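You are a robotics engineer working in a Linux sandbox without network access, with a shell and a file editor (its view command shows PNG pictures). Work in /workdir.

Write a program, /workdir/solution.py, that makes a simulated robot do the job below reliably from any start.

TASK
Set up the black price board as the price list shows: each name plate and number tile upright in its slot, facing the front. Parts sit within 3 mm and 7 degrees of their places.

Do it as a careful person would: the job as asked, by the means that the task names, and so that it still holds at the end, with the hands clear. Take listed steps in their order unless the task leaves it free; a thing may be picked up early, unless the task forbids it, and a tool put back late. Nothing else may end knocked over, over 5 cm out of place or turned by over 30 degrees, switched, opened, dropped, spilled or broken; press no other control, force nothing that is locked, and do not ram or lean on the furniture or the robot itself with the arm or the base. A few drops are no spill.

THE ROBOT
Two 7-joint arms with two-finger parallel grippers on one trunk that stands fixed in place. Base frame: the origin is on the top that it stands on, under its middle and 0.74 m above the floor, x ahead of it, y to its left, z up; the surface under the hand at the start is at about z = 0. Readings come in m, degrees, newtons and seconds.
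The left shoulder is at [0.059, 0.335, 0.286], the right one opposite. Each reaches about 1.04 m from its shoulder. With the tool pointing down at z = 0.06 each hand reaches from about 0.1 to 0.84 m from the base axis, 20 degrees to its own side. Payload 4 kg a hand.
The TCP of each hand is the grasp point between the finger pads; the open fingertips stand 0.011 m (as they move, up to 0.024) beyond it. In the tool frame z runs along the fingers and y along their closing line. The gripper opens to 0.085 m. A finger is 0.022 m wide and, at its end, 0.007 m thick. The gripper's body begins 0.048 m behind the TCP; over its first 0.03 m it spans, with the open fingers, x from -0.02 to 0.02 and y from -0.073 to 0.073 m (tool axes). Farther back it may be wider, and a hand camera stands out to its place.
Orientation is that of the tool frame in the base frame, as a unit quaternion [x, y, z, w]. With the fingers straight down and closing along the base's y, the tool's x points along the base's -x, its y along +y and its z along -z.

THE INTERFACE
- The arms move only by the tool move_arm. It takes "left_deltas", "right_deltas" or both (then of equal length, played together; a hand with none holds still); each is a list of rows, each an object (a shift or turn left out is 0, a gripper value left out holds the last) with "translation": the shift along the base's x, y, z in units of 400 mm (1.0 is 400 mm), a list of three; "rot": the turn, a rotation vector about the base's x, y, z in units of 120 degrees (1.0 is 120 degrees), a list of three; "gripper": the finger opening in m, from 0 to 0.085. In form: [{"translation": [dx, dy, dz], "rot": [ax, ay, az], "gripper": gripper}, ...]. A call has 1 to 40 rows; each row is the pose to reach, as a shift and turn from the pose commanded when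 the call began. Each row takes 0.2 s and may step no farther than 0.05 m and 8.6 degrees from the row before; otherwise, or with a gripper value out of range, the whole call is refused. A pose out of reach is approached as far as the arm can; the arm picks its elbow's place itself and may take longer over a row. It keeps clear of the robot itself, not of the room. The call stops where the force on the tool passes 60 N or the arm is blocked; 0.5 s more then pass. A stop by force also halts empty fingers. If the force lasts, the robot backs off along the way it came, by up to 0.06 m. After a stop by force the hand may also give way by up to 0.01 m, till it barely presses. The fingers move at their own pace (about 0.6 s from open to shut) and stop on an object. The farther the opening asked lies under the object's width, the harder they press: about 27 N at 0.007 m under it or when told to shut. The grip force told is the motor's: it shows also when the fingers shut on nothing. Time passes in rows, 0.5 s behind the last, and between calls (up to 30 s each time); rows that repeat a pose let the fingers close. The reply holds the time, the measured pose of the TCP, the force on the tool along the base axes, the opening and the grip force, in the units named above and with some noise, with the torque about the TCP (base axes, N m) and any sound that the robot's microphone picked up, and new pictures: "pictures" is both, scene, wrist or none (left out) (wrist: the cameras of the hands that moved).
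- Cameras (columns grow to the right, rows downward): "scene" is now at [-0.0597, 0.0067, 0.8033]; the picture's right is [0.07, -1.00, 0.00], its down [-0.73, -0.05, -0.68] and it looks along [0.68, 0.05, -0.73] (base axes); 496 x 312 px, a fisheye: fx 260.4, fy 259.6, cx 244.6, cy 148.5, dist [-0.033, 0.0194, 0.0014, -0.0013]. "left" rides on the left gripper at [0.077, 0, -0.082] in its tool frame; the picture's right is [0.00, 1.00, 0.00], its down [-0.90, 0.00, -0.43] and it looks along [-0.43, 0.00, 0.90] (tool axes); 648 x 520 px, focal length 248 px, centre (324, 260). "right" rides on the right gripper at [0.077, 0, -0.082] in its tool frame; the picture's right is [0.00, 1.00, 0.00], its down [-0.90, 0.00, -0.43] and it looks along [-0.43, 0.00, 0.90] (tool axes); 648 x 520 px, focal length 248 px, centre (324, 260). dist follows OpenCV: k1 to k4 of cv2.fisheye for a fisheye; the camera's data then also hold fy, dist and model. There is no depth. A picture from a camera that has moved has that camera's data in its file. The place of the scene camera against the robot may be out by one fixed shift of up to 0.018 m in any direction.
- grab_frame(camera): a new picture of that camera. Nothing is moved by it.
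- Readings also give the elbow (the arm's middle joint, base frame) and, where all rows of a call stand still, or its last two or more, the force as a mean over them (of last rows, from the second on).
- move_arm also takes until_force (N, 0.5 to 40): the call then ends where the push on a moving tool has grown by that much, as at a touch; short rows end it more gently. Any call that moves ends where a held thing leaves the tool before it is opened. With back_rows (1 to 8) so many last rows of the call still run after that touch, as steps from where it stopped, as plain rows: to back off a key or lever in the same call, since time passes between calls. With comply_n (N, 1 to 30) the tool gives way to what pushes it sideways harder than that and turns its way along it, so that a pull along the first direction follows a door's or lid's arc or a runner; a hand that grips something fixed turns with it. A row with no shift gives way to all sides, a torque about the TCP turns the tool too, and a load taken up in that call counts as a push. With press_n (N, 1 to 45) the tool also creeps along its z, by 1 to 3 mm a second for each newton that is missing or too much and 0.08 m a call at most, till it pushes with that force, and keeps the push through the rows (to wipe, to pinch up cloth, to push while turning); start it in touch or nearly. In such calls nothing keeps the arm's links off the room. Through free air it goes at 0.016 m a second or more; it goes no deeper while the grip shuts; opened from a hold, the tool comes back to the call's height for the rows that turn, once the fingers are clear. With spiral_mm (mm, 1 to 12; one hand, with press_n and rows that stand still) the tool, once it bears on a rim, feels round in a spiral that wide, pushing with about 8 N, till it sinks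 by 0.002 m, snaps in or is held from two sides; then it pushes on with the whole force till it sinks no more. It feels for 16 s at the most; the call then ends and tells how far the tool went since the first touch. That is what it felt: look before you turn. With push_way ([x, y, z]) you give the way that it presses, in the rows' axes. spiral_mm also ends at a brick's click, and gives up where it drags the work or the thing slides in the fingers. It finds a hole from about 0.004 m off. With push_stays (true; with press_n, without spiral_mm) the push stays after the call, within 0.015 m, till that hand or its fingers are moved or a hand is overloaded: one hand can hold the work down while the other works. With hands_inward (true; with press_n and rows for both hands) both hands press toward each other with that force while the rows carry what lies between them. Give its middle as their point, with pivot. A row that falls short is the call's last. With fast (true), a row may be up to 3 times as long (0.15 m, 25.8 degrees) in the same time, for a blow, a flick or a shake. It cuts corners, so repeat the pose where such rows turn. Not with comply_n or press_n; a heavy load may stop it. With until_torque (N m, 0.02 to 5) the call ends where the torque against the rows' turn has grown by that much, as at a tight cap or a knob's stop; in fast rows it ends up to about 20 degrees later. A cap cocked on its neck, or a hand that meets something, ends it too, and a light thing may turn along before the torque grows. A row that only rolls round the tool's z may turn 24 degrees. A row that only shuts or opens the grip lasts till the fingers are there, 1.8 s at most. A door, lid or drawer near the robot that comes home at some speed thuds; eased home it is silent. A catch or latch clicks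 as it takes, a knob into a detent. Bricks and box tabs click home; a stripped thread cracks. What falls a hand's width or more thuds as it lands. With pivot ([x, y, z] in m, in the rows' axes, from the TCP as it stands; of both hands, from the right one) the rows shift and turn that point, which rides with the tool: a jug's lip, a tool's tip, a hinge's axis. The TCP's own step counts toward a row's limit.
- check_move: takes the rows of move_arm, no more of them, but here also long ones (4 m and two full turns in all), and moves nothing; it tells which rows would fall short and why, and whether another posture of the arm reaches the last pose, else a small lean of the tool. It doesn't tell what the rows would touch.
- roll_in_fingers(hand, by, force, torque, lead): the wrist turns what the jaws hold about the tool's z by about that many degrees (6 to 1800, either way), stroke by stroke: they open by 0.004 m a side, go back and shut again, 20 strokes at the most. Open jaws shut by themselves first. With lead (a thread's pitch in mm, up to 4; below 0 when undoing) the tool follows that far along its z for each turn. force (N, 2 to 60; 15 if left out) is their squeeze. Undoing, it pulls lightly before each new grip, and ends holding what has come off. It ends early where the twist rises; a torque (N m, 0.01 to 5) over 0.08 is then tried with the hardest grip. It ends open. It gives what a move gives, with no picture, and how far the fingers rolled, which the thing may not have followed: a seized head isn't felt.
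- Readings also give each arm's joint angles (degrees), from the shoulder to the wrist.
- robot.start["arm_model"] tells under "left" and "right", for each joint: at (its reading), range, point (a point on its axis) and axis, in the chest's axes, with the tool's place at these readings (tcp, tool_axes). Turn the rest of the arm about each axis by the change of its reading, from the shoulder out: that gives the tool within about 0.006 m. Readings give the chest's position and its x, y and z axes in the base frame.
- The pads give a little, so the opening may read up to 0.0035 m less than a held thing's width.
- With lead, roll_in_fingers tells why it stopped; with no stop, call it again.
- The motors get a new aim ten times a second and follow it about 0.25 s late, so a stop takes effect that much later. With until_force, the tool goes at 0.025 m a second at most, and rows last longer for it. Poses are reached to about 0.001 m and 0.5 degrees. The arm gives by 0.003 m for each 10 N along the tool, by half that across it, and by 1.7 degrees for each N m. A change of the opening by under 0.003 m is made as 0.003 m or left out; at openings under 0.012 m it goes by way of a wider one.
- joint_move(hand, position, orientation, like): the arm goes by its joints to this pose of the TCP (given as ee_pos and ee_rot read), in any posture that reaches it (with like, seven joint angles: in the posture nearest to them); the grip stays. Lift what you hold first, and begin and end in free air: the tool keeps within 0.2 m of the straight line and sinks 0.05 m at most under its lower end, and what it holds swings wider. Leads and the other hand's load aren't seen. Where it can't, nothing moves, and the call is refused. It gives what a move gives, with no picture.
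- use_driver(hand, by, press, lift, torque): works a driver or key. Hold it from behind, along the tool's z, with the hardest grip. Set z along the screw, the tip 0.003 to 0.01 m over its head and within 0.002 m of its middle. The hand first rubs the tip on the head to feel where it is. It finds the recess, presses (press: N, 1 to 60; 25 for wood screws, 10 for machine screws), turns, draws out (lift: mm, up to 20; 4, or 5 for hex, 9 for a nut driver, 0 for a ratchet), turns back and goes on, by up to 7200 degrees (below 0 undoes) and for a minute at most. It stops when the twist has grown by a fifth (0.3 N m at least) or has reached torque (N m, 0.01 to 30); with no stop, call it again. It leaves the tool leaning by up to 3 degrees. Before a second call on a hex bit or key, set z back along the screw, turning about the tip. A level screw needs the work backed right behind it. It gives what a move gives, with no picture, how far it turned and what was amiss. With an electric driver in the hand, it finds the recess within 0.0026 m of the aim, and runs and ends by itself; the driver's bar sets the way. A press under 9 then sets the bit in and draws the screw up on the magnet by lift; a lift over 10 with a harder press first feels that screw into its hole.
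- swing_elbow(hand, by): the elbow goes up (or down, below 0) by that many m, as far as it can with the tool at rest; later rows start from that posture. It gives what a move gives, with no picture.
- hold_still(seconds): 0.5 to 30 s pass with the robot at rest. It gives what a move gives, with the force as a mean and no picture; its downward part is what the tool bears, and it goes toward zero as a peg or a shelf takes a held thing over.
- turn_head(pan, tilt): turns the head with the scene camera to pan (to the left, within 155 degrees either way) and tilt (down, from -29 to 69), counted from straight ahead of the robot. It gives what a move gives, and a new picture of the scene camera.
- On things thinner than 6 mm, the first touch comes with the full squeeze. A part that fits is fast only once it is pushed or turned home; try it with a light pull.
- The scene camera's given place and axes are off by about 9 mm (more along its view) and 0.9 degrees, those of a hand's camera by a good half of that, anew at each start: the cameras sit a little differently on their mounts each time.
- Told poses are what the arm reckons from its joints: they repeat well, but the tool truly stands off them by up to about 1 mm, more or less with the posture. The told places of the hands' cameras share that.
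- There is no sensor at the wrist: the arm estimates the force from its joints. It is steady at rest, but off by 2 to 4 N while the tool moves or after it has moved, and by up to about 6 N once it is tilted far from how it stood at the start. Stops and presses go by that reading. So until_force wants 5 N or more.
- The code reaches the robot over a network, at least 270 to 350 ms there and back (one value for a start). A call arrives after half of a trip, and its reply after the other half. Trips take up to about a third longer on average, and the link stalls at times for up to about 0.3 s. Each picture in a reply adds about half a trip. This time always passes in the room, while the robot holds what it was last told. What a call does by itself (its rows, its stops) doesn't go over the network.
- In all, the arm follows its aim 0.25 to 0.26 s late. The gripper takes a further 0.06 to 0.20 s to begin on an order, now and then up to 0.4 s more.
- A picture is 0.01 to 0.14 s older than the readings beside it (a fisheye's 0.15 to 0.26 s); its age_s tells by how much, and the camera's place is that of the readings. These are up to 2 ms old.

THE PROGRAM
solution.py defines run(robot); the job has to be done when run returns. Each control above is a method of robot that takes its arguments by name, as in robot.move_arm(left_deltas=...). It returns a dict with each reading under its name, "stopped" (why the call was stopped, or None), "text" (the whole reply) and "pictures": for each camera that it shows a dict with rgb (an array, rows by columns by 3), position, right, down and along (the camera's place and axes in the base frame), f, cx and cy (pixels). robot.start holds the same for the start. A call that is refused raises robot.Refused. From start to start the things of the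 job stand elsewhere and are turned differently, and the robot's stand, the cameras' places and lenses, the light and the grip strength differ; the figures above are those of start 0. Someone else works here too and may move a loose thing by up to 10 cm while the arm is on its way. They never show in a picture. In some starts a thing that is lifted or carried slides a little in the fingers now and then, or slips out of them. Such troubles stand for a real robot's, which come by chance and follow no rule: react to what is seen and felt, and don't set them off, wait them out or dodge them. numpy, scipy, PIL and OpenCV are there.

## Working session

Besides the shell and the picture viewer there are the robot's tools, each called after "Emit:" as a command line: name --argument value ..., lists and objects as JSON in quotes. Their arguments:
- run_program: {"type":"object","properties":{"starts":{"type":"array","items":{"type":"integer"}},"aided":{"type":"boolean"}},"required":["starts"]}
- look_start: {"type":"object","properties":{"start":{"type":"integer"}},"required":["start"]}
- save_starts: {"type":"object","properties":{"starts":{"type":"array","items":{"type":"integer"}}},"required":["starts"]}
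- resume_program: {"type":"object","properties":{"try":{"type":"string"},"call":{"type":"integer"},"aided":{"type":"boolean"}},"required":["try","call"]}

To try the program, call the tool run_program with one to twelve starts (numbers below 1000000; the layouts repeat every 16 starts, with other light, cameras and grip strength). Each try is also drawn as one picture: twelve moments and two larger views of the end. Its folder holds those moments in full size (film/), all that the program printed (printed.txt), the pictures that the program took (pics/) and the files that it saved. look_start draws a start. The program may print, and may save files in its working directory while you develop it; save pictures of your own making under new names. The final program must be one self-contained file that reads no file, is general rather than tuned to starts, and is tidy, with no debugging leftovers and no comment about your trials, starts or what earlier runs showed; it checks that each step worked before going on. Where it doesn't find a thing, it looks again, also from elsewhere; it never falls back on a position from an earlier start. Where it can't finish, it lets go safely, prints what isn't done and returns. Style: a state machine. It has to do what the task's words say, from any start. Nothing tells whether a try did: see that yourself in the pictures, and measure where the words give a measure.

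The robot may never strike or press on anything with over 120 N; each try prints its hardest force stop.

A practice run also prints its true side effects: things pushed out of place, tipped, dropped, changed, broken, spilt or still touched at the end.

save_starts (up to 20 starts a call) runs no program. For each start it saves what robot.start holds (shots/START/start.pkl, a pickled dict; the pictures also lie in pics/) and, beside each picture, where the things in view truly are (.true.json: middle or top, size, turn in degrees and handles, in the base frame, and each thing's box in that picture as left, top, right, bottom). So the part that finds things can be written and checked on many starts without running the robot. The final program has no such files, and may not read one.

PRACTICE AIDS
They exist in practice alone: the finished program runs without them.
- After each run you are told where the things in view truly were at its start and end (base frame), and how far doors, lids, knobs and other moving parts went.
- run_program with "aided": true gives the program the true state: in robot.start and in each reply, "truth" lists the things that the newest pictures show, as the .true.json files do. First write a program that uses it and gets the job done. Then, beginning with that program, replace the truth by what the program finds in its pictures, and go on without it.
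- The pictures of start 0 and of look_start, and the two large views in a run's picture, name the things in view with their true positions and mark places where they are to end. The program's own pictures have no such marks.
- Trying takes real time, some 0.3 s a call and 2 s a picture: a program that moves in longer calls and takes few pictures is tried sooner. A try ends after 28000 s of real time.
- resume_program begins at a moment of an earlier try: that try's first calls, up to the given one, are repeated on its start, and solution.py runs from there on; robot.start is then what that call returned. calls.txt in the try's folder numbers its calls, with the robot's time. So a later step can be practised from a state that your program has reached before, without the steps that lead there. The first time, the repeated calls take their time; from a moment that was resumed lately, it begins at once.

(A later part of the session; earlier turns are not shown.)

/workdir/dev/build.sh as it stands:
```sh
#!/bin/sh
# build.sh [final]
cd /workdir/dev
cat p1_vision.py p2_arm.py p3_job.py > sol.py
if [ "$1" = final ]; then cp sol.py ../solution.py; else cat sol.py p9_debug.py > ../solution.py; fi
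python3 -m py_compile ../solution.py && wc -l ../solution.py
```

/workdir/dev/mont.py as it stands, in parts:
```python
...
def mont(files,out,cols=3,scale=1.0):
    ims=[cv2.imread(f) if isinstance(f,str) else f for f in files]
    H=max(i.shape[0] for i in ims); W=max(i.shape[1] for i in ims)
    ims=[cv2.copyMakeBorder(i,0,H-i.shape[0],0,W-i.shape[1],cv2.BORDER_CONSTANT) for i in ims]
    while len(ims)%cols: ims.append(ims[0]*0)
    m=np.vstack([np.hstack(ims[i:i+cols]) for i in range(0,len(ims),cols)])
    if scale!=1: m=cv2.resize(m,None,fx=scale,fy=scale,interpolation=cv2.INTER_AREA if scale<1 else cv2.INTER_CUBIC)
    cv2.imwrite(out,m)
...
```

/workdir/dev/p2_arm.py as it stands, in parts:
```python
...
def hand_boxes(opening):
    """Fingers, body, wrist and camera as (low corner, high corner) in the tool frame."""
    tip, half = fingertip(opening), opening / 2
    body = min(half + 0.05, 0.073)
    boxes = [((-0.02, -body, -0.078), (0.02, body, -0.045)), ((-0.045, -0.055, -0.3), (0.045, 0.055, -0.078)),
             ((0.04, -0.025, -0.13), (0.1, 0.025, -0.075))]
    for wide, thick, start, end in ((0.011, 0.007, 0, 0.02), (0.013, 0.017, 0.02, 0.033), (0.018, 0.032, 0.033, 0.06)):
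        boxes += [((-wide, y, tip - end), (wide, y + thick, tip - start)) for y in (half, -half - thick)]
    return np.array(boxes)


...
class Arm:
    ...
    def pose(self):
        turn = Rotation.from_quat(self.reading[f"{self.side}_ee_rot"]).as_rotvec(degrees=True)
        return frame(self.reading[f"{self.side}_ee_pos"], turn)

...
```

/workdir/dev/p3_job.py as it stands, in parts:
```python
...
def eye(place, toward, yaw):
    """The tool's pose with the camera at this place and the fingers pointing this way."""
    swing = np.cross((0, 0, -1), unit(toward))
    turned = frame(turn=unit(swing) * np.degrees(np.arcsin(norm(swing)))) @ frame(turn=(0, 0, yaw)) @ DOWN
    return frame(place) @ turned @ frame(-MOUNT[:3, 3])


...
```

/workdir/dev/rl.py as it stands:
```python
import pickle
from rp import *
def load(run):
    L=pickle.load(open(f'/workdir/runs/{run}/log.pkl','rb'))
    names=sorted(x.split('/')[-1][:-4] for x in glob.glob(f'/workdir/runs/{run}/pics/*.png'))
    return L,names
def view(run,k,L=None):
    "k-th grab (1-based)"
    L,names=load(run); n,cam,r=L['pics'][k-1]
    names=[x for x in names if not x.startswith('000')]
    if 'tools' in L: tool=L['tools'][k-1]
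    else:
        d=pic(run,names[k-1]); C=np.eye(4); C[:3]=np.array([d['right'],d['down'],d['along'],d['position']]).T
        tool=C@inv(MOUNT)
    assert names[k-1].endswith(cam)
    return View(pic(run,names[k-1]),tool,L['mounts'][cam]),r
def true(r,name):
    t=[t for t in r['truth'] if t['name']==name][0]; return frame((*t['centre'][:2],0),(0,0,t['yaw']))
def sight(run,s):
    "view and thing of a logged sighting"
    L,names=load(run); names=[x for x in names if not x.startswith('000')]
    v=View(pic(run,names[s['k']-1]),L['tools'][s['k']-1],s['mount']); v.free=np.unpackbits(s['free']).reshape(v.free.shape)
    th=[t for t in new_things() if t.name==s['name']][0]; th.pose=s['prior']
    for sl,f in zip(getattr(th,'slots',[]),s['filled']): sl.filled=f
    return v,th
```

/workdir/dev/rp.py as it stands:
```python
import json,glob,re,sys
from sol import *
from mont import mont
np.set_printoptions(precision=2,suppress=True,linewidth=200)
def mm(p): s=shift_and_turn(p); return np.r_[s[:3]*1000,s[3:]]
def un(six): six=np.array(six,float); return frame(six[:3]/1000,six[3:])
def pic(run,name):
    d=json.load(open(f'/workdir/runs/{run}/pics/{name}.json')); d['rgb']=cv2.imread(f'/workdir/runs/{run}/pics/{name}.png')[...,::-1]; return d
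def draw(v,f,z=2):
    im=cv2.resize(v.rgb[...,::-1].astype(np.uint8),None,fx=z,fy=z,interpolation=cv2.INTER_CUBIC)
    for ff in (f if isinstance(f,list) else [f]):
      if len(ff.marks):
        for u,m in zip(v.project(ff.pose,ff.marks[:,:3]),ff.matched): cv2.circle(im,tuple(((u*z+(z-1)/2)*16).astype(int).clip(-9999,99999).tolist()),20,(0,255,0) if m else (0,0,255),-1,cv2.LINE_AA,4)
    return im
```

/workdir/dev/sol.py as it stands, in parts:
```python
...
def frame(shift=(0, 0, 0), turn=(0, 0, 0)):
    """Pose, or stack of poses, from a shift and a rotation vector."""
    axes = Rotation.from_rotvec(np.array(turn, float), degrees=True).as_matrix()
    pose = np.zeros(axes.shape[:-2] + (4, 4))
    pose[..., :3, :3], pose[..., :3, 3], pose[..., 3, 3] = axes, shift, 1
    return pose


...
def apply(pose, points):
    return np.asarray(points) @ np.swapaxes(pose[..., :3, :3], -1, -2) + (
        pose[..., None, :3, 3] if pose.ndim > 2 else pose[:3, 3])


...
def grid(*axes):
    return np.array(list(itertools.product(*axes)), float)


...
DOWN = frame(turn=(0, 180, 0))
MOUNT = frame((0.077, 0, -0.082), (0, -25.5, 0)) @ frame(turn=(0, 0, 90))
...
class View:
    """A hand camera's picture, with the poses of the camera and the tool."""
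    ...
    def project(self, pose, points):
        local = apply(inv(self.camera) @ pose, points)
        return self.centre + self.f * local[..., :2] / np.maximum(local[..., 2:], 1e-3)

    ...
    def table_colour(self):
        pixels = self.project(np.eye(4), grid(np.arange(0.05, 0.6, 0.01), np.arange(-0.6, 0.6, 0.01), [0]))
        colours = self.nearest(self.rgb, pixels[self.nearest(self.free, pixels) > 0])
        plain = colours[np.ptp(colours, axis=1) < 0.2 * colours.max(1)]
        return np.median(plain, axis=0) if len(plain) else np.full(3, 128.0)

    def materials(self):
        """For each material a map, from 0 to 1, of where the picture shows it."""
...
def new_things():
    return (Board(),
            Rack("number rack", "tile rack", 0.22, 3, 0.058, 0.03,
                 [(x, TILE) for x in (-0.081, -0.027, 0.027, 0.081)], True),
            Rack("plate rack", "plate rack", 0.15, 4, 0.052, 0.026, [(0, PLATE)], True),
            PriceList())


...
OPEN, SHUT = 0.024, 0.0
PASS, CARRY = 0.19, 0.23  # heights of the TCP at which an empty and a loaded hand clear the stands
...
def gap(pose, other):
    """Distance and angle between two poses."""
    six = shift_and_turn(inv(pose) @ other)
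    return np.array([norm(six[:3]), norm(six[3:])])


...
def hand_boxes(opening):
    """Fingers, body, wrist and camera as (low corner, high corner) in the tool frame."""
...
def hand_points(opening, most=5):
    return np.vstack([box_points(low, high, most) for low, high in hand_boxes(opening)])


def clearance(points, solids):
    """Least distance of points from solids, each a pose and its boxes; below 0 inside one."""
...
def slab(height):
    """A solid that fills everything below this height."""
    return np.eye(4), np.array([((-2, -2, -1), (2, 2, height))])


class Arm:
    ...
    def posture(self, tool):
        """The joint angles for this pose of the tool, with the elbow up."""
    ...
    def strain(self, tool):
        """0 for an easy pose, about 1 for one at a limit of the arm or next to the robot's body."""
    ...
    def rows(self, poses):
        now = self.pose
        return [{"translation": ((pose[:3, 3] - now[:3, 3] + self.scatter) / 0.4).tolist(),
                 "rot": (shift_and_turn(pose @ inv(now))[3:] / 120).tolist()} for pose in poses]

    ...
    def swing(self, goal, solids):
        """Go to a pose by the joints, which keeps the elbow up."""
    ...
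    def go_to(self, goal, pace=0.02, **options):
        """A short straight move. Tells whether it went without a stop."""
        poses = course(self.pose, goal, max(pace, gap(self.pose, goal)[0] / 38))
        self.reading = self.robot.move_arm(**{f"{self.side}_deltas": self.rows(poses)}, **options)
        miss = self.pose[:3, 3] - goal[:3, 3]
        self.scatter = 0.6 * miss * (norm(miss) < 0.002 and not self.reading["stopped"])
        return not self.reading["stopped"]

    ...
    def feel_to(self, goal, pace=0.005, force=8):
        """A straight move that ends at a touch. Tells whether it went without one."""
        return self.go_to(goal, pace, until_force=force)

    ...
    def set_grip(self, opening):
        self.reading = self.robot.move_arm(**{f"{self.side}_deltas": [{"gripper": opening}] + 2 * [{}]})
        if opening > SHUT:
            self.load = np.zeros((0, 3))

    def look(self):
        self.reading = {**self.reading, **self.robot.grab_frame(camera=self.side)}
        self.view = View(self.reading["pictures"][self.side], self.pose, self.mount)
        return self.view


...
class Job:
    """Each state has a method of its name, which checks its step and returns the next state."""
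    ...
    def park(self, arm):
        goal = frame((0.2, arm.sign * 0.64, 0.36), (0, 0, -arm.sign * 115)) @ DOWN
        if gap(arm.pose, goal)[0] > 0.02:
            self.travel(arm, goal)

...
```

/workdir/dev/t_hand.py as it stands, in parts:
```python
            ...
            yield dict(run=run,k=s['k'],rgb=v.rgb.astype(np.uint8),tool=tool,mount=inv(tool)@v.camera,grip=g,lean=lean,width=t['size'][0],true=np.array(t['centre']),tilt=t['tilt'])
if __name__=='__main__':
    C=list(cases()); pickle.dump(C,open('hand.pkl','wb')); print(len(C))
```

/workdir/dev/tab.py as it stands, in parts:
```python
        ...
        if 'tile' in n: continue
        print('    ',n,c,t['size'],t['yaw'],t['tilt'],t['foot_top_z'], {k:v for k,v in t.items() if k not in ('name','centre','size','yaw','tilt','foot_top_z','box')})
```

Emit:
run_program --starts '[17,23,4,10,13]' --aided true

```text
start 17: the program ran to its end; ended at 619 s after 266 calls; force stops 0; side effects: none; picture: runs/017_start17/film.png
truly, at the start (base frame, m): price board middle [0.27, -0.068, 0.062], turned -80.0 degrees; number zero tile middle [0.211, 0.389, 0.04], turned -95.0 degrees; number two tile middle [0.198, 0.227, 0.04], turned -95.0 degrees; number three tile middle [0.269, 0.384, 0.07], turned -95.0 degrees; number four tile middle [0.265, 0.33, 0.07], turned -95.0 degrees; number five tile middle [0.26, 0.276, 0.07], turned -95.0 degrees; number five tile middle [0.255, 0.222, 0.07], turned -95.0 degrees; number seven tile middle [0.322, 0.325, 0.1], turned -95.0 degrees; number eight tile middle [0.318, 0.271, 0.1], turned -95.0 degrees; number nine tile middle [0.313, 0.217, 0.1], turned -95.0 degrees; feta name plate middle [0.377, -0.366, 0.092], turned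 -97.0 degrees; gouda name plate middle [0.429, -0.372, 0.118], turned -97.0 degrees; brie name plate middle [0.274, -0.353, 0.04], turned -97.0 degrees; price list middle [0.56, 0.021, 0.133], turned -92.0 degrees; number six tile middle [0.327, 0.379, 0.1], turned -95.0 degrees; number rack middle [0.262, 0.303, 0.042], turned -95.0 degrees
truly, at the end (base frame, m): price board middle [0.27, -0.068, 0.062], turned -80.0 degrees; number zero tile middle [0.389, 0.313, 0.02], turned -74.0 degrees; number two tile middle [0.3, -0.001, 0.114], turned -85.0 degrees; number three tile middle [0.226, -0.154, 0.04], turned -80.0 degrees; number four tile middle [0.265, 0.33, 0.07], turned -95.0 degrees; number five tile middle [0.225, -0.08, 0.044], turned 178.0 degrees; number seven tile middle [0.33, -0.076, 0.1], turned -80.0 degrees; number eight tile middle [0.318, 0.271, 0.1], turned -95.0 degrees; number nine tile middle [0.431, 0.001, 0.004], turned -89.0 degrees; feta name plate middle [0.21, 0.015, 0.054], turned -82.0 degrees; gouda name plate middle [0.114, -0.015, 0.016], turned -170.0 degrees; brie name plate middle [0.228, -0.339, 0.022], turned -21.0 degrees; number six tile middle [0.327, 0.379, 0.1], turned -95.0 degrees; cheddar bar middle [0.359, 0.825, 0.038], turned -90.0 degrees; swiss name plate middle [0.326, -0.36, 0.066], turned -97.0 degrees; number one tile middle [0.207, 0.335, 0.04], turned -95.0 degrees

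start 23: the program ran to its end; ended at 645 s after 267 calls; force stops 0; side effects: none; picture: runs/017_start23/film.png
truly, at the start (base frame, m): price board middle [0.309, 0.042, 0.062], turned -89.0 degrees; number zero tile middle [0.233, 0.449, 0.04], turned -84.0 degrees; number two tile middle [0.25, 0.288, 0.04], turned -84.0 degrees; number three tile middle [0.291, 0.455, 0.07], turned -84.0 degrees; number four tile middle [0.296, 0.401, 0.07], turned -84.0 degrees; number five tile middle [0.302, 0.348, 0.07], turned -84.0 degrees; number five tile middle [0.308, 0.294, 0.07], turned -84.0 degrees; number seven tile middle [0.354, 0.407, 0.1], turned -84.0 degrees; number eight tile middle [0.36, 0.354, 0.1], turned -84.0 degrees; number nine tile middle [0.365, 0.3, 0.1], turned -84.0 degrees; feta name plate middle [0.275, -0.268, 0.092], turned -57.0 degrees; gouda name plate middle [0.318, -0.239, 0.118], turned -57.0 degrees; brie name plate middle [0.188, -0.324, 0.04], turned -57.0 degrees; number six tile middle [0.348, 0.461, 0.1], turned -84.0 degrees; price list middle [0.535, 0.148, 0.133], turned -84.0 degrees; number rack middle [0.299, 0.375, 0.042], turned -84.0 degrees
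truly, at the end (base frame, m): price board middle [0.309, 0.042, 0.062], turned -89.0 degrees; number two tile middle [0.318, 0.187, 0.075], turned -89.0 degrees; number three tile middle [0.253, -0.037, 0.04], turned -89.0 degrees; number four tile middle [0.412, 0.22, 0.009], turned -175.0 degrees; number five tile middle [0.312, -0.082, 0.07], turned -88.0 degrees; number five tile middle [0.236, 0.023, 0.054], turned -89.0 degrees; number seven tile middle [0.35, 0.407, 0.1], turned -84.0 degrees; number eight tile middle [0.379, 0.176, 0.114], turned -87.0 degrees; number nine tile middle [0.365, 0.3, 0.1], turned -84.0 degrees; feta name plate middle [0.248, 0.139, 0.04], turned -89.0 degrees; gouda name plate middle [0.291, 0.138, 0.084], turned -89.0 degrees; brie name plate middle [0.302, -0.503, 0.004], turned 112.0 degrees; number six tile middle [0.348, 0.461, 0.1], turned -84.0 degrees; number one tile middle [0.239, 0.395, 0.04], turned -84.0 degrees; fondue pot middle [0.143, -0.888, 0.041], turned -180.0 degrees; number rack middle [0.299, 0.375, 0.042], turned -84.0 degrees

start 4: the program ran to its end; ended at 591 s after 247 calls; force stops 0; side effects: none; picture: runs/017_start4/film.png
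truly, at the start (base frame, m): price board middle [0.319, 0.131, 0.062], turned -85.0 degrees; number zero tile middle [0.268, 0.602, 0.04], turned -126.0 degrees; number three tile middle [0.315, 0.568, 0.07], turned -126.0 degrees; number four tile middle [0.283, 0.524, 0.07], turned -126.0 degrees; number five tile middle [0.252, 0.481, 0.07], turned -126.0 degrees; number five tile middle [0.22, 0.437, 0.07], turned -126.0 degrees; number seven tile middle [0.33, 0.49, 0.1], turned -126.0 degrees; number eight tile middle [0.299, 0.447, 0.1], turned -126.0 degrees; number nine tile middle [0.267, 0.403, 0.1], turned -126.0 degrees; feta name plate middle [0.248, -0.164, 0.092], turned -90.0 degrees; gouda name plate middle [0.3, -0.164, 0.118], turned -90.0 degrees; brie name plate middle [0.144, -0.164, 0.04], turned -90.0 degrees; number six tile middle [0.362, 0.534, 0.1], turned -126.0 degrees; price list middle [0.589, 0.115, 0.133], turned -92.0 degrees; plate rack middle [0.222, -0.164, 0.051], turned -90.0 degrees; swiss name plate middle [0.196, -0.164, 0.066], turned -90.0 degrees
truly, at the end (base frame, m): price board middle [0.319, 0.131, 0.062], turned -85.0 degrees; number zero tile middle [0.273, 0.003, 0.04], turned -84.0 degrees; number two tile middle [0.31, 0.049, 0.084], turned -85.0 degrees; number three tile middle [0.315, 0.568, 0.07], turned -126.0 degrees; number four tile middle [0.416, 0.583, 0.004], turned -11.0 degrees; number five tile middle [0.34, 0.095, 0.073], turned 5.0 degrees; number five tile middle [0.248, 0.11, 0.054], turned -85.0 degrees; number seven tile middle [0.465, 0.5, 0.02], turned -116.0 degrees; number eight tile middle [0.295, 0.259, 0.058], turned 7.0 degrees; number nine tile middle [0.267, 0.403, 0.1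], turned -126.0 degrees; feta name plate middle [0.264, 0.203, 0.054], turned -84.0 degrees; gouda name plate middle [0.312, -0.144, 0.132], turned -90.0 degrees; brie name plate middle [0.144, -0.164, 0.04], turned -90.0 degrees; number six tile middle [0.362, 0.534, 0.1], turned -126.0 degrees; number one tile middle [0.236, 0.558, 0.04], turned -126.0 degrees; number one tile middle [0.205, 0.515, 0.04], turned -126.0 degrees

start 10: the program ran to its end; ended at 535 s after 330 calls; force stops 0; side effects: none; picture: runs/017_start10/film.png
truly, at the start (base frame, m): price board middle [0.3, -0.165, 0.062], turned -94.0 degrees; number zero tile middle [0.138, 0.24, 0.04], turned -83.0 degrees; number two tile middle [0.159, 0.08, 0.04], turned -83.0 degrees; number three tile middle [0.196, 0.248, 0.07], turned -83.0 degrees; number four tile middle [0.203, 0.194, 0.07], turned -83.0 degrees; number five tile middle [0.209, 0.141, 0.07], turned -83.0 degrees; number five tile middle [0.216, 0.087, 0.07], turned -83.0 degrees; number seven tile middle [0.26, 0.201, 0.1], turned -83.0 degrees; number eight tile middle [0.267, 0.148, 0.1], turned -83.0 degrees; number nine tile middle [0.274, 0.094, 0.1], turned -83.0 degrees; feta name plate middle [0.278, -0.444, 0.092], turned -91.0 degrees; gouda name plate middle [0.33, -0.445, 0.118], turned -91.0 degrees; brie name plate middle [0.174, -0.443, 0.04], turned -91.0 degrees; price list middle [0.575, -0.262, 0.133], turned -80.0 degrees; number six tile middle [0.254, 0.255, 0.1], turned -83.0 degrees; plate rack middle [0.252, -0.444, 0.051], turned -91.0 degrees
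truly, at the end (base frame, m): price board middle [0.3, -0.165, 0.062], turned -94.0 degrees; number zero tile middle [0.138, 0.24, 0.04], turned -83.0 degrees; number two tile middle [0.159, 0.08, 0.04], turned -83.0 degrees; number three tile middle [0.266, -0.136, 0.064], turned -112.0 degrees; number four tile middle [0.203, 0.194, 0.07], turned -83.0 degrees; number five tile middle [0.266, -0.175, 0.065], turned -76.0 degrees; number five tile middle [0.197, -0.022, 0.012], turned 179.0 degrees; number seven tile middle [0.26, 0.201, 0.1], turned -83.0 degrees; number eight tile middle [0.342, 0.074, 0.004], turned 28.0 degrees; number nine tile middle [0.274, 0.094, 0.1], turned -83.0 degrees; feta name plate middle [0.184, -0.051, 0.004], turned -94.0 degrees; gouda name plate middle [0.267, -0.055, 0.048], turned -95.0 degrees; brie name plate middle [0.423, -0.279, 0.004], turned -106.0 degrees; edam bar middle [0.293, 0.725, 0.038], turned -90.0 degrees; swiss name plate middle [0.226, -0.444, 0.066], turned -91.0 degrees; cheddar bar middle [0.359, 0.725, 0.038], turned -90.0 degrees
APPROACH: no hand reaches both the part and its slot
APPROACH: no hand reaches both the part and its slot
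APPROACH: no hand reaches both the part and its slot
APPROACH: no hand reaches both the part and its slot
APPROACH: no hand reaches both the part and its slot
APPROACH: no hand reaches both the part and its slot
APPROACH: no hand reaches both the part and its slot

start 13: the program ran to its end; ended at 482 s after 222 calls; force stops 0; side effects: none; picture: runs/017_start13/film.png
truly, at the start (base frame, m): price board middle [0.317, -0.109, 0.062], turned -82.0 degrees; number zero tile middle [0.339, 0.318, 0.04], turned -94.0 degrees; number two tile middle [0.329, 0.156, 0.04], turned -94.0 degrees; number three tile middle [0.397, 0.314, 0.07], turned -94.0 degrees; number four tile middle [0.394, 0.26, 0.07], turned -94.0 degrees; number five tile middle [0.39, 0.207, 0.07], turned -94.0 degrees; number five tile middle [0.387, 0.153, 0.07], turned -94.0 degrees; number seven tile middle [0.451, 0.257, 0.1], turned -94.0 degrees; number eight tile middle [0.448, 0.203, 0.1], turned -94.0 degrees; number nine tile middle [0.445, 0.149, 0.1], turned -94.0 degrees; feta name plate middle [0.389, -0.422, 0.092], turned -94.0 degrees; gouda name plate middle [0.441, -0.426, 0.118], turned -94.0 degrees; brie name plate middle [0.286, -0.415, 0.04], turned -94.0 degrees; number six tile middle [0.455, 0.311, 0.1], turned -94.0 degrees; price list middle [0.602, -0.092, 0.133], turned -91.0 degrees; number rack middle [0.392, 0.234, 0.042], turned -94.0 degrees
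truly, at the end (base frame, m): price board middle [0.317, -0.109, 0.062], turned -82.0 degrees; number zero tile middle [0.479, -0.267, 0.004], turned 5.0 degrees; number two tile middle [0.318, -0.244, 0.074], turned -171.0 degrees; number three tile middle [0.253, -0.198, 0.054], turned -82.0 degrees; number four tile middle [0.394, 0.26, 0.07], turned -94.0 degrees; number five tile middle [0.39, 0.207, 0.07], turned -94.0 degrees; number five tile middle [0.387, 0.153, 0.07], turned -94.0 degrees; number seven tile middle [0.459, 0.079, 0.02], turned -96.0 degrees; number eight tile middle [0.423, -0.035, 0.02], turned 130.0 degrees; number nine tile middle [0.445, 0.149, 0.1], turned -94.0 degrees; feta name plate middle [0.408, -0.334, 0.11], turned -96.0 degrees; gouda name plate middle [0.331, -0.071, 0.094], turned -77.0 degrees; brie name plate middle [0.35, -0.012, 0.095], turned -71.0 degrees; edam bar middle [0.293, 0.775, 0.038], turned -90.0 degrees; cheddar bar middle [0.359, 0.775, 0.038], turned -90.0 degrees; swiss name plate middle [0.337, -0.419, 0.066], turned -94.0 degrees
```

```bash
cd /workdir/dev; cat > t_drop.py <<'E'
from rl import *
import os
PL=['brie','swiss','feta','gouda']; TI='zero one one two three four five five six seven eight nine'.split()
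def drops(pattern='017_start*'):
    for d in sorted(glob.glob('/workdir/runs/'+pattern)):
        run=os.path.basename(d); L,_=load(run)
        for D in pickle.load(open(d+'/drops.pkl','rb')):
            name=(PL if D['width']>.1 else TI)[D['source']]; D['run']=run; D['name']=name
            T=[t for k in D['ks'] for t in L['pics'][k-1][2]['truth'] if name in t['name']]
            things=new_things()
            for th,p in zip(things,D['poses']): th.pose=p
            for th,f in zip(things,D['filled']):
                for s,x in zip(th.slots,f): s.filled=x
            seats=np.array([(s.stand.pose@s.seat)[:3,3] for th in things[:3] for s in th.slots if s.filled])
            T=[t for t in T if norm(seats-t['centre'],axis=1).min()>.004]
            D['true']=min(T,key=lambda t:norm(np.subtract(t['centre'],D['where'][:3,3])[:2])) if T else None; D['things']=things
            yield D
if __name__=='__main__':
    ims=[]
    for i,D in enumerate(drops()):
        t=D['true']
        if t is None: print(i,D['run'],D['name'],'not seen',D['ks']); continue
        print(i,D['run'][4:],D['name'],len(D['ks']),'d=%.0f'%(1000*norm(np.subtract(t['centre'],D['where'][:3,3])[:2])),t['centre'],t['size'],t['yaw'],t['tilt'],t['foot_top_z'])
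        v,_=view(D['run'],D['ks'][min(1,len(D['ks'])-1)]); u=v.project(np.eye(4),np.array([t['centre']]))[0]
        im=cv2.getRectSubPix(v.rgb[...,::-1].astype(np.uint8),(170,150),tuple(map(float,u))); cv2.putText(im,str(i),(2,14),0,.5,(0,0,255),2); ims.append(im)
    mont(ims,'m.png',8,1.15)
E
python3 t_drop.py; grep -n -m1 -B16 'TROUBLE APP' ../runs/017_start10/debug.txt | cut -c1-250
```

```text
0 start10 feta 4 d=2 [0.232, -0.063, 0.054] [0.12, 0.008, 0.06] -94.0 0 [0.024, 0.084]
1 start10 gouda 4 d=1 [0.29, -0.067, 0.084] [0.12, 0.008, 0.06] -93.0 0 [0.054, 0.114]
2 start10 three 4 d=33 [0.266, -0.136, 0.064] [0.04, 0.008, 0.06] -114.0 79 [0.053, 0.075]
3 start10 five 4 d=23 [0.266, -0.175, 0.065] [0.04, 0.008, 0.06] -76.0 92 [0.053, 0.077]
4 start10 eight 4 d=107 [0.342, 0.074, 0.004] [0.04, 0.008, 0.06] 28.0 90 [0.0, 0.008]
5 start10 brie 4 d=55 [0.423, -0.279, 0.004] [0.12, 0.008, 0.06] -106.0 90 [0.0, 0.008]
6 start10 five 4 d=91 [0.197, -0.022, 0.012] [0.04, 0.008, 0.06] 179.0 90 [0.008, 0.016]
7 start13 gouda 4 d=42 [0.332, -0.071, 0.094] [0.12, 0.008, 0.06] -80.0 77 [0.083, 0.105]
8 start13 three 3 d=1 [0.253, -0.198, 0.054] [0.04, 0.008, 0.06] -82.0 0 [0.024, 0.084]
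9 start13 brie 4 d=30 [0.349, -0.012, 0.095] [0.12, 0.008, 0.06] -70.0 77 [0.083, 0.107]
10 start13 zero 3 d=186 [0.479, -0.267, 0.004] [0.04, 0.008, 0.06] 5.0 90 [0.0, 0.008]
11 start13 feta 4 d=51 [0.408, -0.334, 0.11] [0.12, 0.008, 0.06] -96.0 4 [0.076, 0.144]
12 start13 eight 4 d=177 [0.423, -0.035, 0.02] [0.04, 0.008, 0.06] 130.0 90 [0.0, 0.04]
13 start13 seven 4 d=56 [0.459, 0.079, 0.02] [0.04, 0.008, 0.06] -96.0 90 [0.0, 0.04]
14 start13 two 3 d=56 [0.318, -0.244, 0.074] [0.04, 0.008, 0.06] -171.0 90 [0.054, 0.094]
15 start17 gouda 4 d=176 [0.114, -0.015, 0.016] [0.12, 0.008, 0.06] -170.0 90 [0.0, 0.032]
16 start17 brie 3 d=160 [0.228, -0.339, 0.022] [0.12, 0.008, 0.06] -21.0 94 [0.0, 0.044]
17 start17 five 4 d=62 [0.225, -0.08, 0.044] [0.04, 0.008, 0.06] 178.0 90 [0.024, 0.064]
18 start17 two 4 d=36 [0.3, -0.001, 0.114] [0.04, 0.008, 0.06] -85.0 0 [0.084, 0.144]
19 start17 five 4 d=26 [0.35, 0.101, 0.03] [0.04, 0.008, 0.06] -91.0 0 [0.0, 0.06]
20 start17 zero 4 d=125 [0.389, 0.313, 0.02] [0.04, 0.008, 0.06] -74.0 90 [0.0, 0.04]
21 start17 feta 3 d=17 [0.21, 0.015, 0.054] [0.12, 0.008, 0.06] -82.0 0 [0.024, 0.084]
22 start17 nine 4 d=51 [0.431, 0.001, 0.004] [0.04, 0.008, 0.06] -89.0 90 [0.0, 0.008]
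23 start23 brie 2 d=225 [0.302, -0.503, 0.004] [0.12, 0.008, 0.06] 112.0 90 [0.0, 0.008]
24 start23 feta 4 d=33 [0.248, 0.139, 0.04] [0.12, 0.008, 0.06] -89.0 0 [0.01, 0.07]
25 start23 gouda 4 d=3 [0.291, 0.138, 0.084] [0.12, 0.008, 0.06] -89.0 0 [0.054, 0.114]
26 start23 zero 4 d=106 [0.419, 0.385, 0.004] [0.04, 0.008, 0.06] -145.0 90 [0.0, 0.008]
27 start23 eight 4 d=42 [0.379, 0.176, 0.114] [0.04, 0.008, 0.06] -87.0 0 [0.084, 0.144]
28 start23 four 4 d=189 [0.412, 0.22, 0.009] [0.04, 0.008, 0.06] -175.0 92 [0.0, 0.019]
29 start23 two 4 d=33 [0.318, 0.187, 0.075] [0.04, 0.008, 0.06] -89.0 49 [0.053, 0.098]
30 start23 five 4 d=2 [0.236, 0.023, 0.054] [0.04, 0.008, 0.06] -89.0 0 [0.024, 0.084]
31 start4 gouda 4 d=40 [0.312, -0.144, 0.132] [0.12, 0.008, 0.06] -90.0 0 [0.102, 0.162]
32 start4 five 4 d=2 [0.248, 0.11, 0.054] [0.04, 0.008, 0.06] -85.0 0 [0.024, 0.084]
33 start4 eight 4 d=119 [0.295, 0.259, 0.058] [0.04, 0.008, 0.06] 7.0 90 [0.054, 0.062]
34 start4 two 4 d=8 [0.31, 0.049, 0.084] [0.04, 0.008, 0.06] -85.0 0 [0.054, 0.114]
35 start4 feta 2 d=39 [0.264, 0.203, 0.054] [0.12, 0.008, 0.06] -84.0 0 [0.024, 0.084]
36 start4 five 4 d=86 [0.34, 0.095, 0.073] [0.04, 0.008, 0.06] 5.0 90 [0.054, 0.092]
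37 start4 four 4 d=186 [0.416, 0.583, 0.004] [0.04, 0.008, 0.06] -11.0 90 [0.0, 0.008]
38 start4 seven 4 d=184 [0.465, 0.5, 0.02] [0.04, 0.008, 0.06] -116.0 90 [0.0, 0.04]
280-  #201 check ['right'] every row is in reach
281-  #202 check ['right'] right hand would fall short: row 1 (row 1: joint 4 at its end (1 is at the shoulder); short by 0.093 m and 42.0 degrees; no clear posture reaches the last pose from here; it does with the tool turned 
282-  #203 check ['right'] every row is in reach
283-  #204 check ['right'] right hand would fall short: row 1 (row 1: joint 4 at its end (1 is at the shoulder); short by 0.125 m and 56.0 degrees; no clear posture reaches the last pose from here; it does with the tool turned 
284-  #205 check ['right'] right hand would fall short: row 1 (row 1: the arm would meet the robot's body; short by 0.005 m and 0.0 degrees; no clear posture reaches the last pose from here; it does with the tool turned by [-2.
285-  #206 t=489.4 join right 0 [0.2644, -0.2874, 0.2908] w 0.0241 F [0.5, -0.1, -0.3] j [ 13  -6   3 116  -1  78   4]  
286-  #207 t=493.6 join right 0 [0.1997, -0.64, 0.3597] w 0.0241 F [0.3, 0.2, -0.9] j [-59   4   8  93  -1  83   2]  
287-  #208 check ['left'] left hand would fall short: row 1 (row 1: joint 4 at its end (1 is at the shoulder); short by 0.192 m and 57.0 degrees; no clear posture reaches the last pose from here; it does with the tool turned b
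288-  #209 check ['right'] right hand would fall short: row 1 (row 1: the arm would meet the other arm; short by 0.018 m and 0.0 degrees; no clear posture reaches the last pose from here; it does with the tool turned by [-2.0, 
289-  #210 check ['right'] right hand would fall short: row 1 (row 1: the arm would meet the other arm; short by 0.029 m and 5.0 degrees; no clear posture reaches the last pose from here; it does with the tool turned by [-2.0, 
290-  #211 check ['right'] every row is in reach
291-  #212 check ['right'] right hand would fall short: row 1 (row 1: joint 4 at its end (1 is at the shoulder); short by 0.103 m and 33.0 degrees; no clear posture reaches the last pose from here; it does with the tool turned 
292-  #213 check ['right'] right hand would fall short: row 1 (row 1: the arm would meet the other arm; short by 0.051 m and 9.0 degrees; no clear posture reaches the last pose from here; it does with the tool turned by [-2.0, 
293-  #214 check ['left'] left hand would fall short: row 1 (row 1: joint 4 at its end (1 is at the shoulder); short by 0.184 m and 54.0 degrees; no clear posture reaches the last pose from here; it does with the tool turned b
294-  #215 check ['right'] every row is in reach
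295-  #216 check ['right'] right hand would fall short: row 1 (row 1: joint 4 at its end (1 is at the shoulder); short by 0.094 m and 31.0 degrees; no clear posture reaches the last pose from here; it does with the tool turned 
296:TROUBLE APPROACH Trouble('no hand reaches both the part and its slot')
```

View /workdir/dev/m.png

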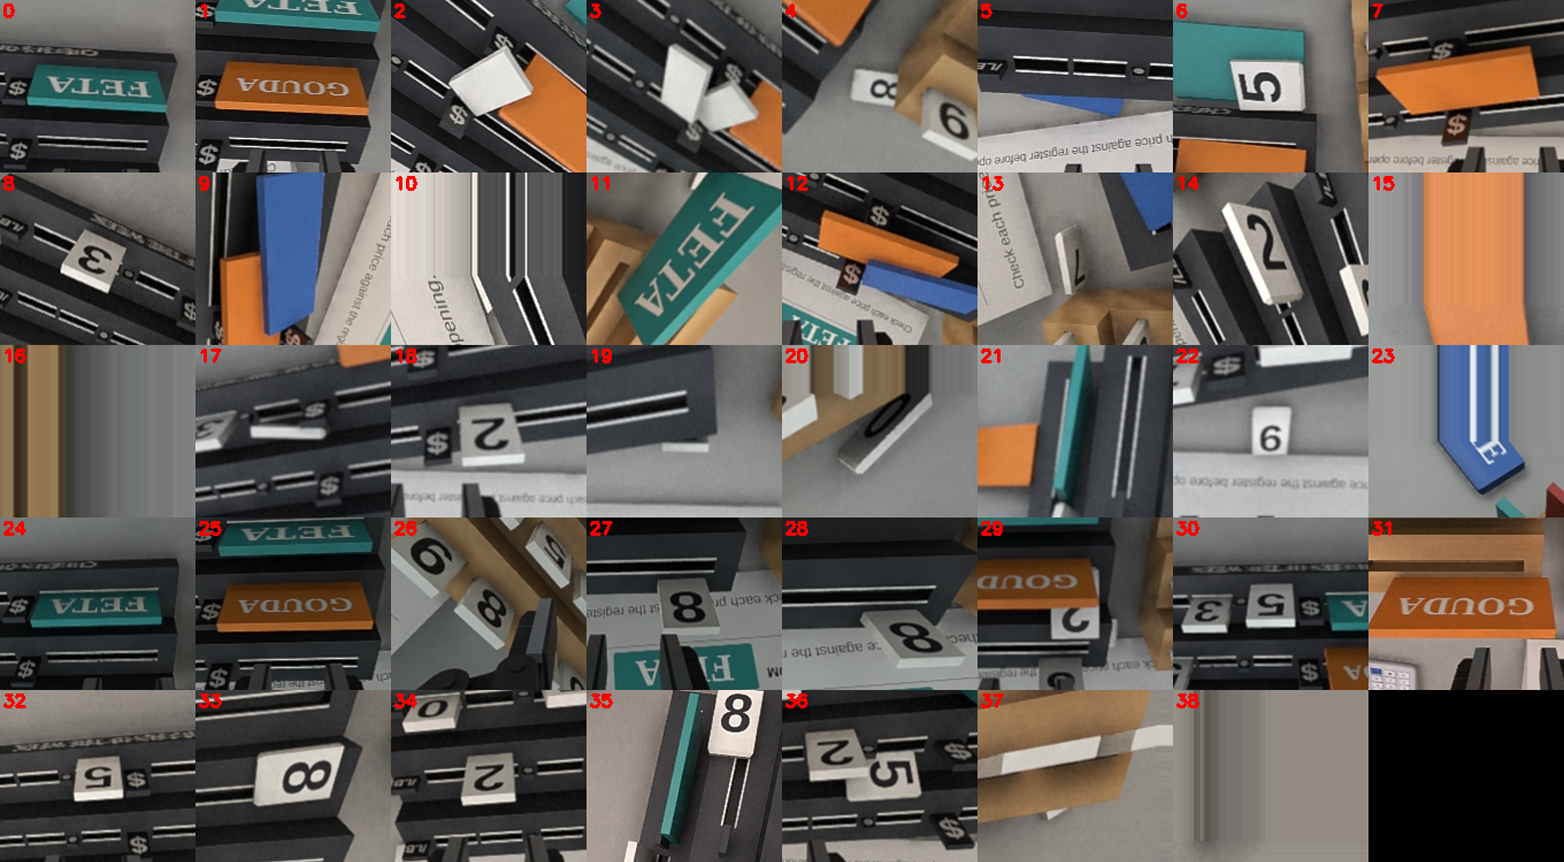

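```bash
cd /workdir
cat dev/sol.py > solution.py; cat >> solution.py <<'E'
def run(robot):
    job=Job(robot); L,R=job.arms
    for a in job.arms: a.set_grip(OPEN)
    job.park(R)
    M=frame((0.33,0,0.36))
    def hand(sign,tilt,roll,back): return M@frame(turn=(-sign*tilt,0,0))@frame(turn=(0,0,roll))@DOWN@frame((0,0,-0.024-back))
    for tilt,lroll,rroll in ((45,90,-90),(45,90,0),(45,0,0),(80,0,0)):
        job.park(R)
        g=hand(1,tilt,lroll,0.0); print('L',L.posture(g).round(),L.strain(g)); L.swing(g,[slab(.2)])
        g=hand(-1,tilt,rroll,0.09); print('R',R.posture(g).round(),R.strain(g)); R.swing(g,[slab(.2)])
        for back in (0.05,0.03,0.02,0.01,0.003,-0.01,-0.03):
            g=hand(-1,tilt,rroll,back); c=clearance(apply(g,hand_points(0.024)),[(L.pose,hand_boxes(0.024))])
            print(tilt,lroll,rroll,back,'clear %.4f'%c,robot.check_move(right_deltas=R.rows([g]))['text'][:130])
        R.feel_to(hand(-1,tilt,rroll,0.022)); print(R.reading['stopped'],gap(R.pose,hand(-1,tilt,rroll,0.022))); R.look(); L.look()
        R.go_to(hand(-1,tilt,rroll,0.1))
E
```

```text
(no output)
```

Emit:
run_program --starts '[0]' --aided true

```text
start 0: the program ran to its end; ended at 138 s after 67 calls; force stops 0; side effects: none; picture: runs/018_start0/film.png
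truly, at the start (base frame, m): price board middle [0.347, -0.071, 0.062], turned -93.0 degrees; number zero tile middle [0.179, 0.314, 0.04], turned -58.0 degrees; number two tile middle [0.265, 0.177, 0.04], turned -58.0 degrees; number three tile middle [0.228, 0.345, 0.07], turned -58.0 degrees; number four tile middle [0.256, 0.299, 0.07], turned -58.0 degrees; number five tile middle [0.285, 0.253, 0.07], turned -58.0 degrees; number five tile middle [0.314, 0.208, 0.07], turned -58.0 degrees; number seven tile middle [0.306, 0.33, 0.1], turned -58.0 degrees; number eight tile middle [0.334, 0.284, 0.1], turned -58.0 degrees; number nine tile middle [0.363, 0.238, 0.1], turned -58.0 degrees; feta name plate middle [0.421, -0.387, 0.092], turned -90.0 degrees; gouda name plate middle [0.473, -0.387, 0.118], turned -90.0 degrees; brie name plate middle [0.317, -0.386, 0.04], turned -90.0 degrees; number six tile middle [0.277, 0.376, 0.1], turned -58.0 degrees; number rack middle [0.271, 0.276, 0.042], turned -58.0 degrees; number one tile middle [0.236, 0.222, 0.04], turned -58.0 degrees
truly, at the end (base frame, m): price board middle [0.347, -0.071, 0.062], turned -93.0 degrees; number zero tile middle [0.179, 0.314, 0.04], turned -58.0 degrees; number two tile middle [0.265, 0.177, 0.04], turned -58.0 degrees; number three tile middle [0.228, 0.345, 0.07], turned -58.0 degrees; number four tile middle [0.256, 0.299, 0.07], turned -58.0 degrees; number five tile middle [0.285, 0.253, 0.07], turned -58.0 degrees; number five tile middle [0.314, 0.208, 0.07], turned -58.0 degrees; number seven tile middle [0.306, 0.33, 0.1], turned -58.0 degrees; number eight tile middle [0.334, 0.284, 0.1], turned -58.0 degrees; number nine tile middle [0.363, 0.238, 0.1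], turned -58.0 degrees; feta name plate middle [0.421, -0.387, 0.092], turned -90.0 degrees; gouda name plate middle [0.473, -0.387, 0.118], turned -90.0 degrees; brie name plate middle [0.317, -0.386, 0.04], turned -90.0 degrees; price list middle [0.597, -0.049, 0.133], turned -91.0 degrees; number one tile middle [0.236, 0.222, 0.04], turned -58.0 degrees; swiss name plate middle [0.369, -0.387, 0.066], turned -90.0 degrees
L [ 20.  -1.   0. 111. -49.  62.  91.] 0.0
R [  8.  -6.   0. 104. -46.  79.  91.] 0.0
45 90 -90 0.05 clear 0.0383 every row is in reach
45 90 -90 0.03 clear 0.0190 every row is in reach
45 90 -90 0.02 clear 0.0090 every row is in reach
45 90 -90 0.01 clear -0.0001 every row is in reach
45 90 -90 0.003 clear -0.0002 every row is in reach
45 90 -90 -0.01 clear -0.0007 every row is in reach
45 90 -90 -0.03 clear -0.0008 every row is in reach
None [0.00042051 0.35237551]
L [ 20.  -1.   0. 111. -49.  62.  91.] 0.0
R [   8.   -6.    0.  104.  -46.   79. -179.] 1.372918821379032
45 90 0 0.05 clear 0.0353 every row is in reach
45 90 0 0.03 clear 0.0174 every row is in reach
45 90 0 0.02 clear 0.0074 every row is in reach
45 90 0 0.01 clear 0.0008 every row is in reach
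45 90 0 0.003 clear 0.0008 every row is in reach
45 90 0 -0.01 clear -0.0012 every row is in reach
45 90 0 -0.03 clear -0.0062 every row is in reach
None [0.00087789 0.1179906 ]
L [  20.   -1.    0.  111.  -49.   62. -179.] 1.3362486080118023
R [   8.   -6.    0.  104.  -46.   79. -179.] 1.372918821379032
45 0 0 0.05 clear 0.0158 every row is in reach
45 0 0 0.03 clear 0.0018 every row is in reach
45 0 0 0.02 clear 0.0008 every row is in reach
45 0 0 0.01 clear -0.0025 every row is in reach
45 0 0 0.003 clear -0.0081 every row is in reach
45 0 0 -0.01 clear -0.0104 every row is in reach
45 0 0 -0.03 clear -0.0104 every row is in reach
None [0.00118968 0.25772477]
L [   1.   16.    0.  134.  -86.   81. -120.] 0.192968695311074
R [ -17.   14.    0.  132.  -70.   91. -122.] 0.13193671189229247
80 0 0 0.05 clear 0.0446 every row is in reach
80 0 0 0.03 clear 0.0246 every row is in reach
80 0 0 0.02 clear 0.0147 every row is in reach
80 0 0 0.01 clear 0.0048 every row is in reach
80 0 0 0.003 clear -0.0002 every row is in reach
80 0 0 -0.01 clear -0.0029 every row is in reach
80 0 0 -0.03 clear -0.0031 every row is in reach
None [0.00062692 0.1635155 ]
```

```bash
cd /workdir/dev; ls ../runs/018_start0/pics | head -30; cat > t_hb.py <<'E'
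from rl import *
run='018_start0'; names=sorted(x.split('/')[-1][:-4] for x in glob.glob(f'/workdir/runs/{run}/pics/*.png') if '000' not in x)
def tool(n):
    d=pic(run,n); C=np.eye(4); C[:3]=np.array([d['right'],d['down'],d['along'],d['position']]).T; return C@inv(MOUNT)
M=load('014_start16')[0]['mounts']; M=load('012_start0')[0]['mounts']
ims=[]
for a,b in((0,1),(2,3),(3,2),(6,7)):
    side=names[a].split('_')[-1]; v=View(pic(run,names[a]),tool(names[a]),M[side]); T=tool(names[b])
    im=cv2.resize((v.rgb[...,::-1]*1.5).clip(0,255).astype(np.uint8),None,fx=2,fy=2,interpolation=cv2.INTER_CUBIC)
    for lo,hi in hand_boxes(0.024):
        P=grid(*zip(lo,hi)); u=v.project(T,P)*2+.5
        for i,j in itertools.combinations(range(8),2):
            if (P[i]!=P[j]).sum()==1: cv2.line(im,tuple(u[i].clip(-9999,9999).astype(int).tolist()),tuple(u[j].clip(-9999,9999).astype(int).tolist()),(0,255,0),1)
    ims.append(im[0:700,250:1050])
mont(ims,'m.png',2)
E
python3 t_hb.py
```

```text
000_left.json
000_left.png
000_right.json
000_right.png
000_scene.json
000_scene.png
020_right.json
020_right.png
021_left.json
021_left.png
041_right.json
041_right.png
042_left.json
042_left.png
062_right.json
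062_right.png
063_left.json
063_left.png
082_right.json
082_right.png
083_left.json
083_left.png
```

View /workdir/dev/m.png

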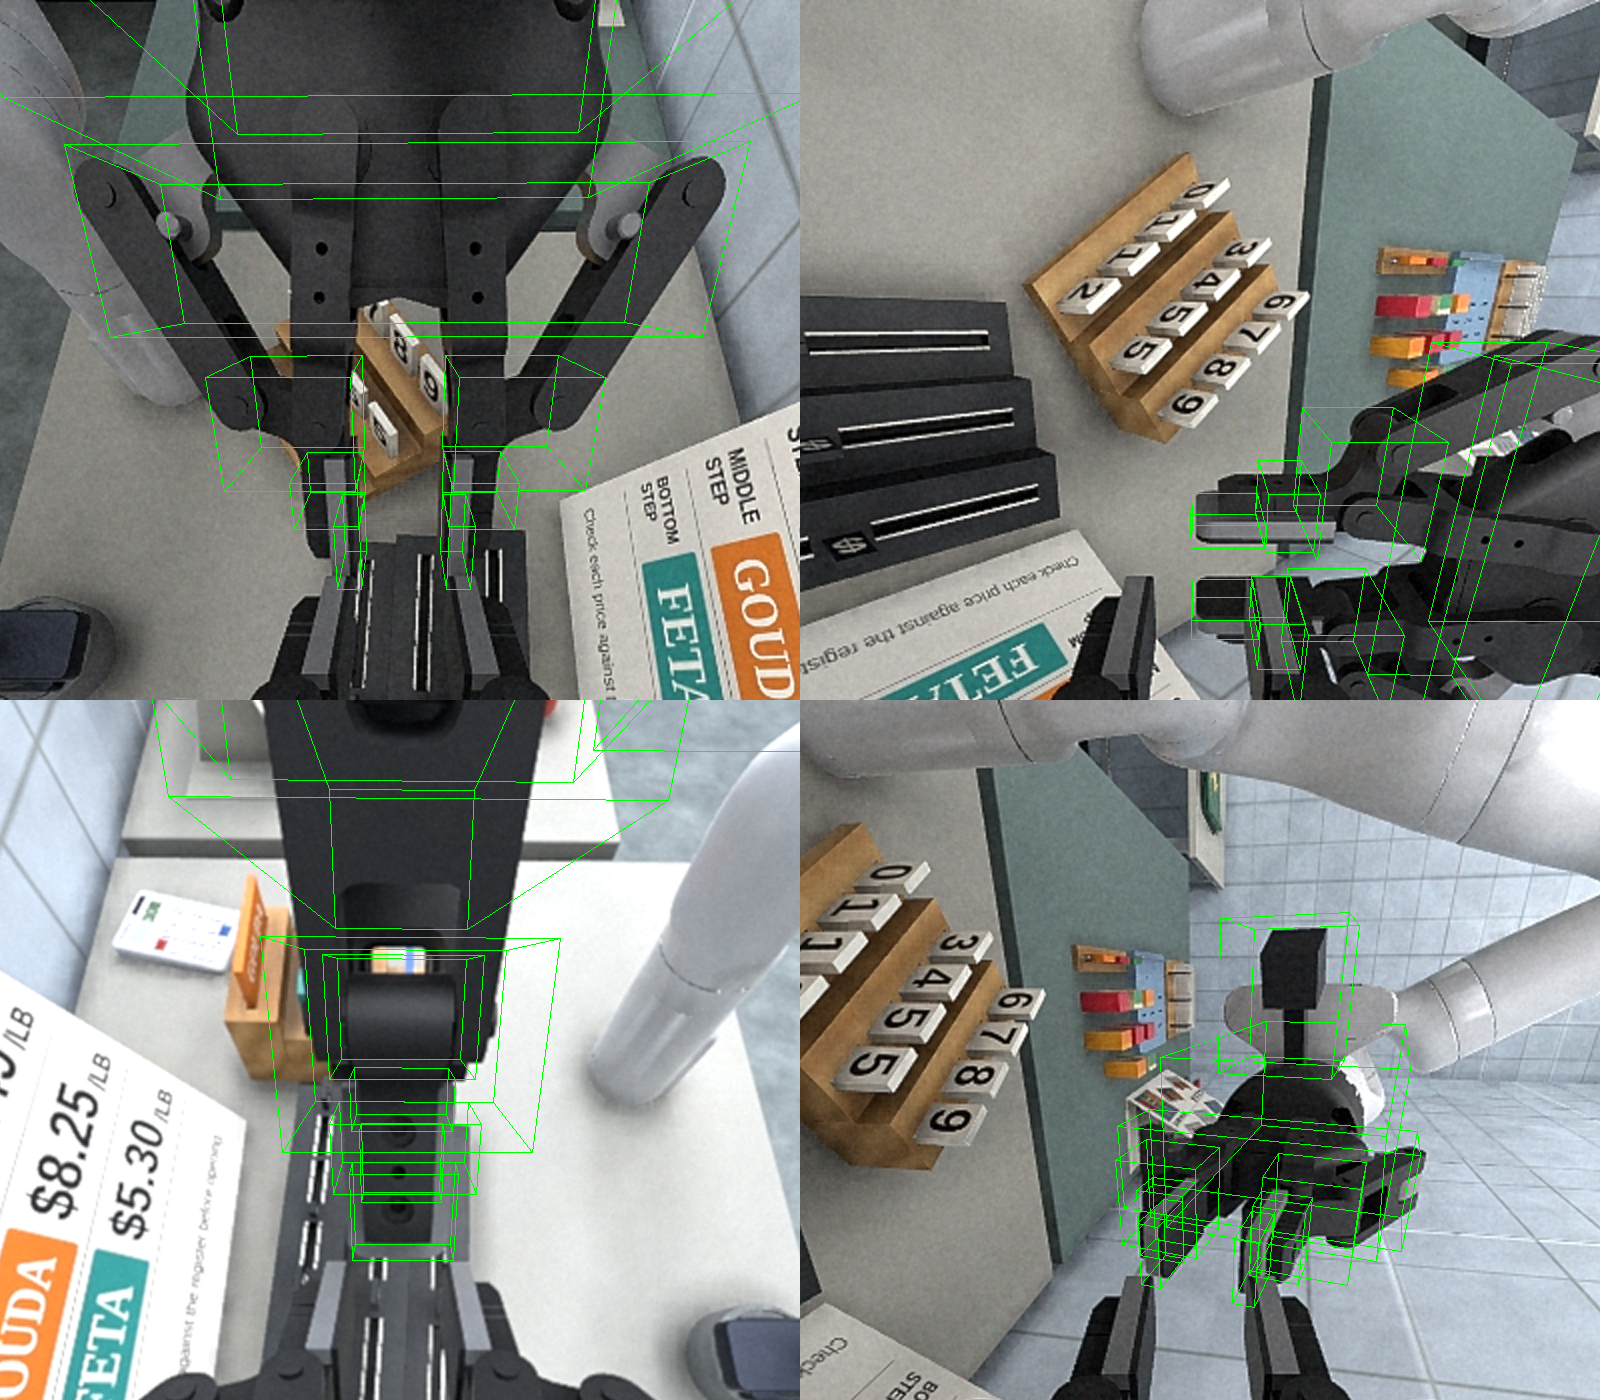

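```bash
cd /workdir/dev; sed -i 's/(0.018, 0.032, 0.033, 0.06))/(0.018, 0.032, 0.033, 0.07))/' p2_arm.py; ./build.sh; cat > t_d2.py <<'E'
from t_drop import *
DD=list(drops()); ims=[]
for i in map(int,sys.argv[1:]):
    D=DD[i]; t=D['true']
    for k in (D['ks']+D['ks'])[:4]:
        v,_=view(D['run'],k); u=v.project(np.eye(4),np.array([t['centre']]))[0].clip(-200,900)
        rel=(v.rgb/v.table_colour()*128).clip(0,255)[...,::-1].astype(np.uint8)
        w=np.dstack([v.materials()['white']*255]*3).astype(np.uint8)
        for x in (rel,w):
            x=cv2.copyMakeBorder(x,400,400,400,400,cv2.BORDER_CONSTANT); im=cv2.getRectSubPix(x,(110,100),tuple(map(float,u+400))); cv2.putText(im,str(i),(2,12),0,.4,(0,0,255),1); ims.append(im)
mont(ims,'m.png',8,1.6)
E
python3 t_d2.py 12 13 14 17 19 20 22 26 28 37
```

```text
1225 ../solution.py
```

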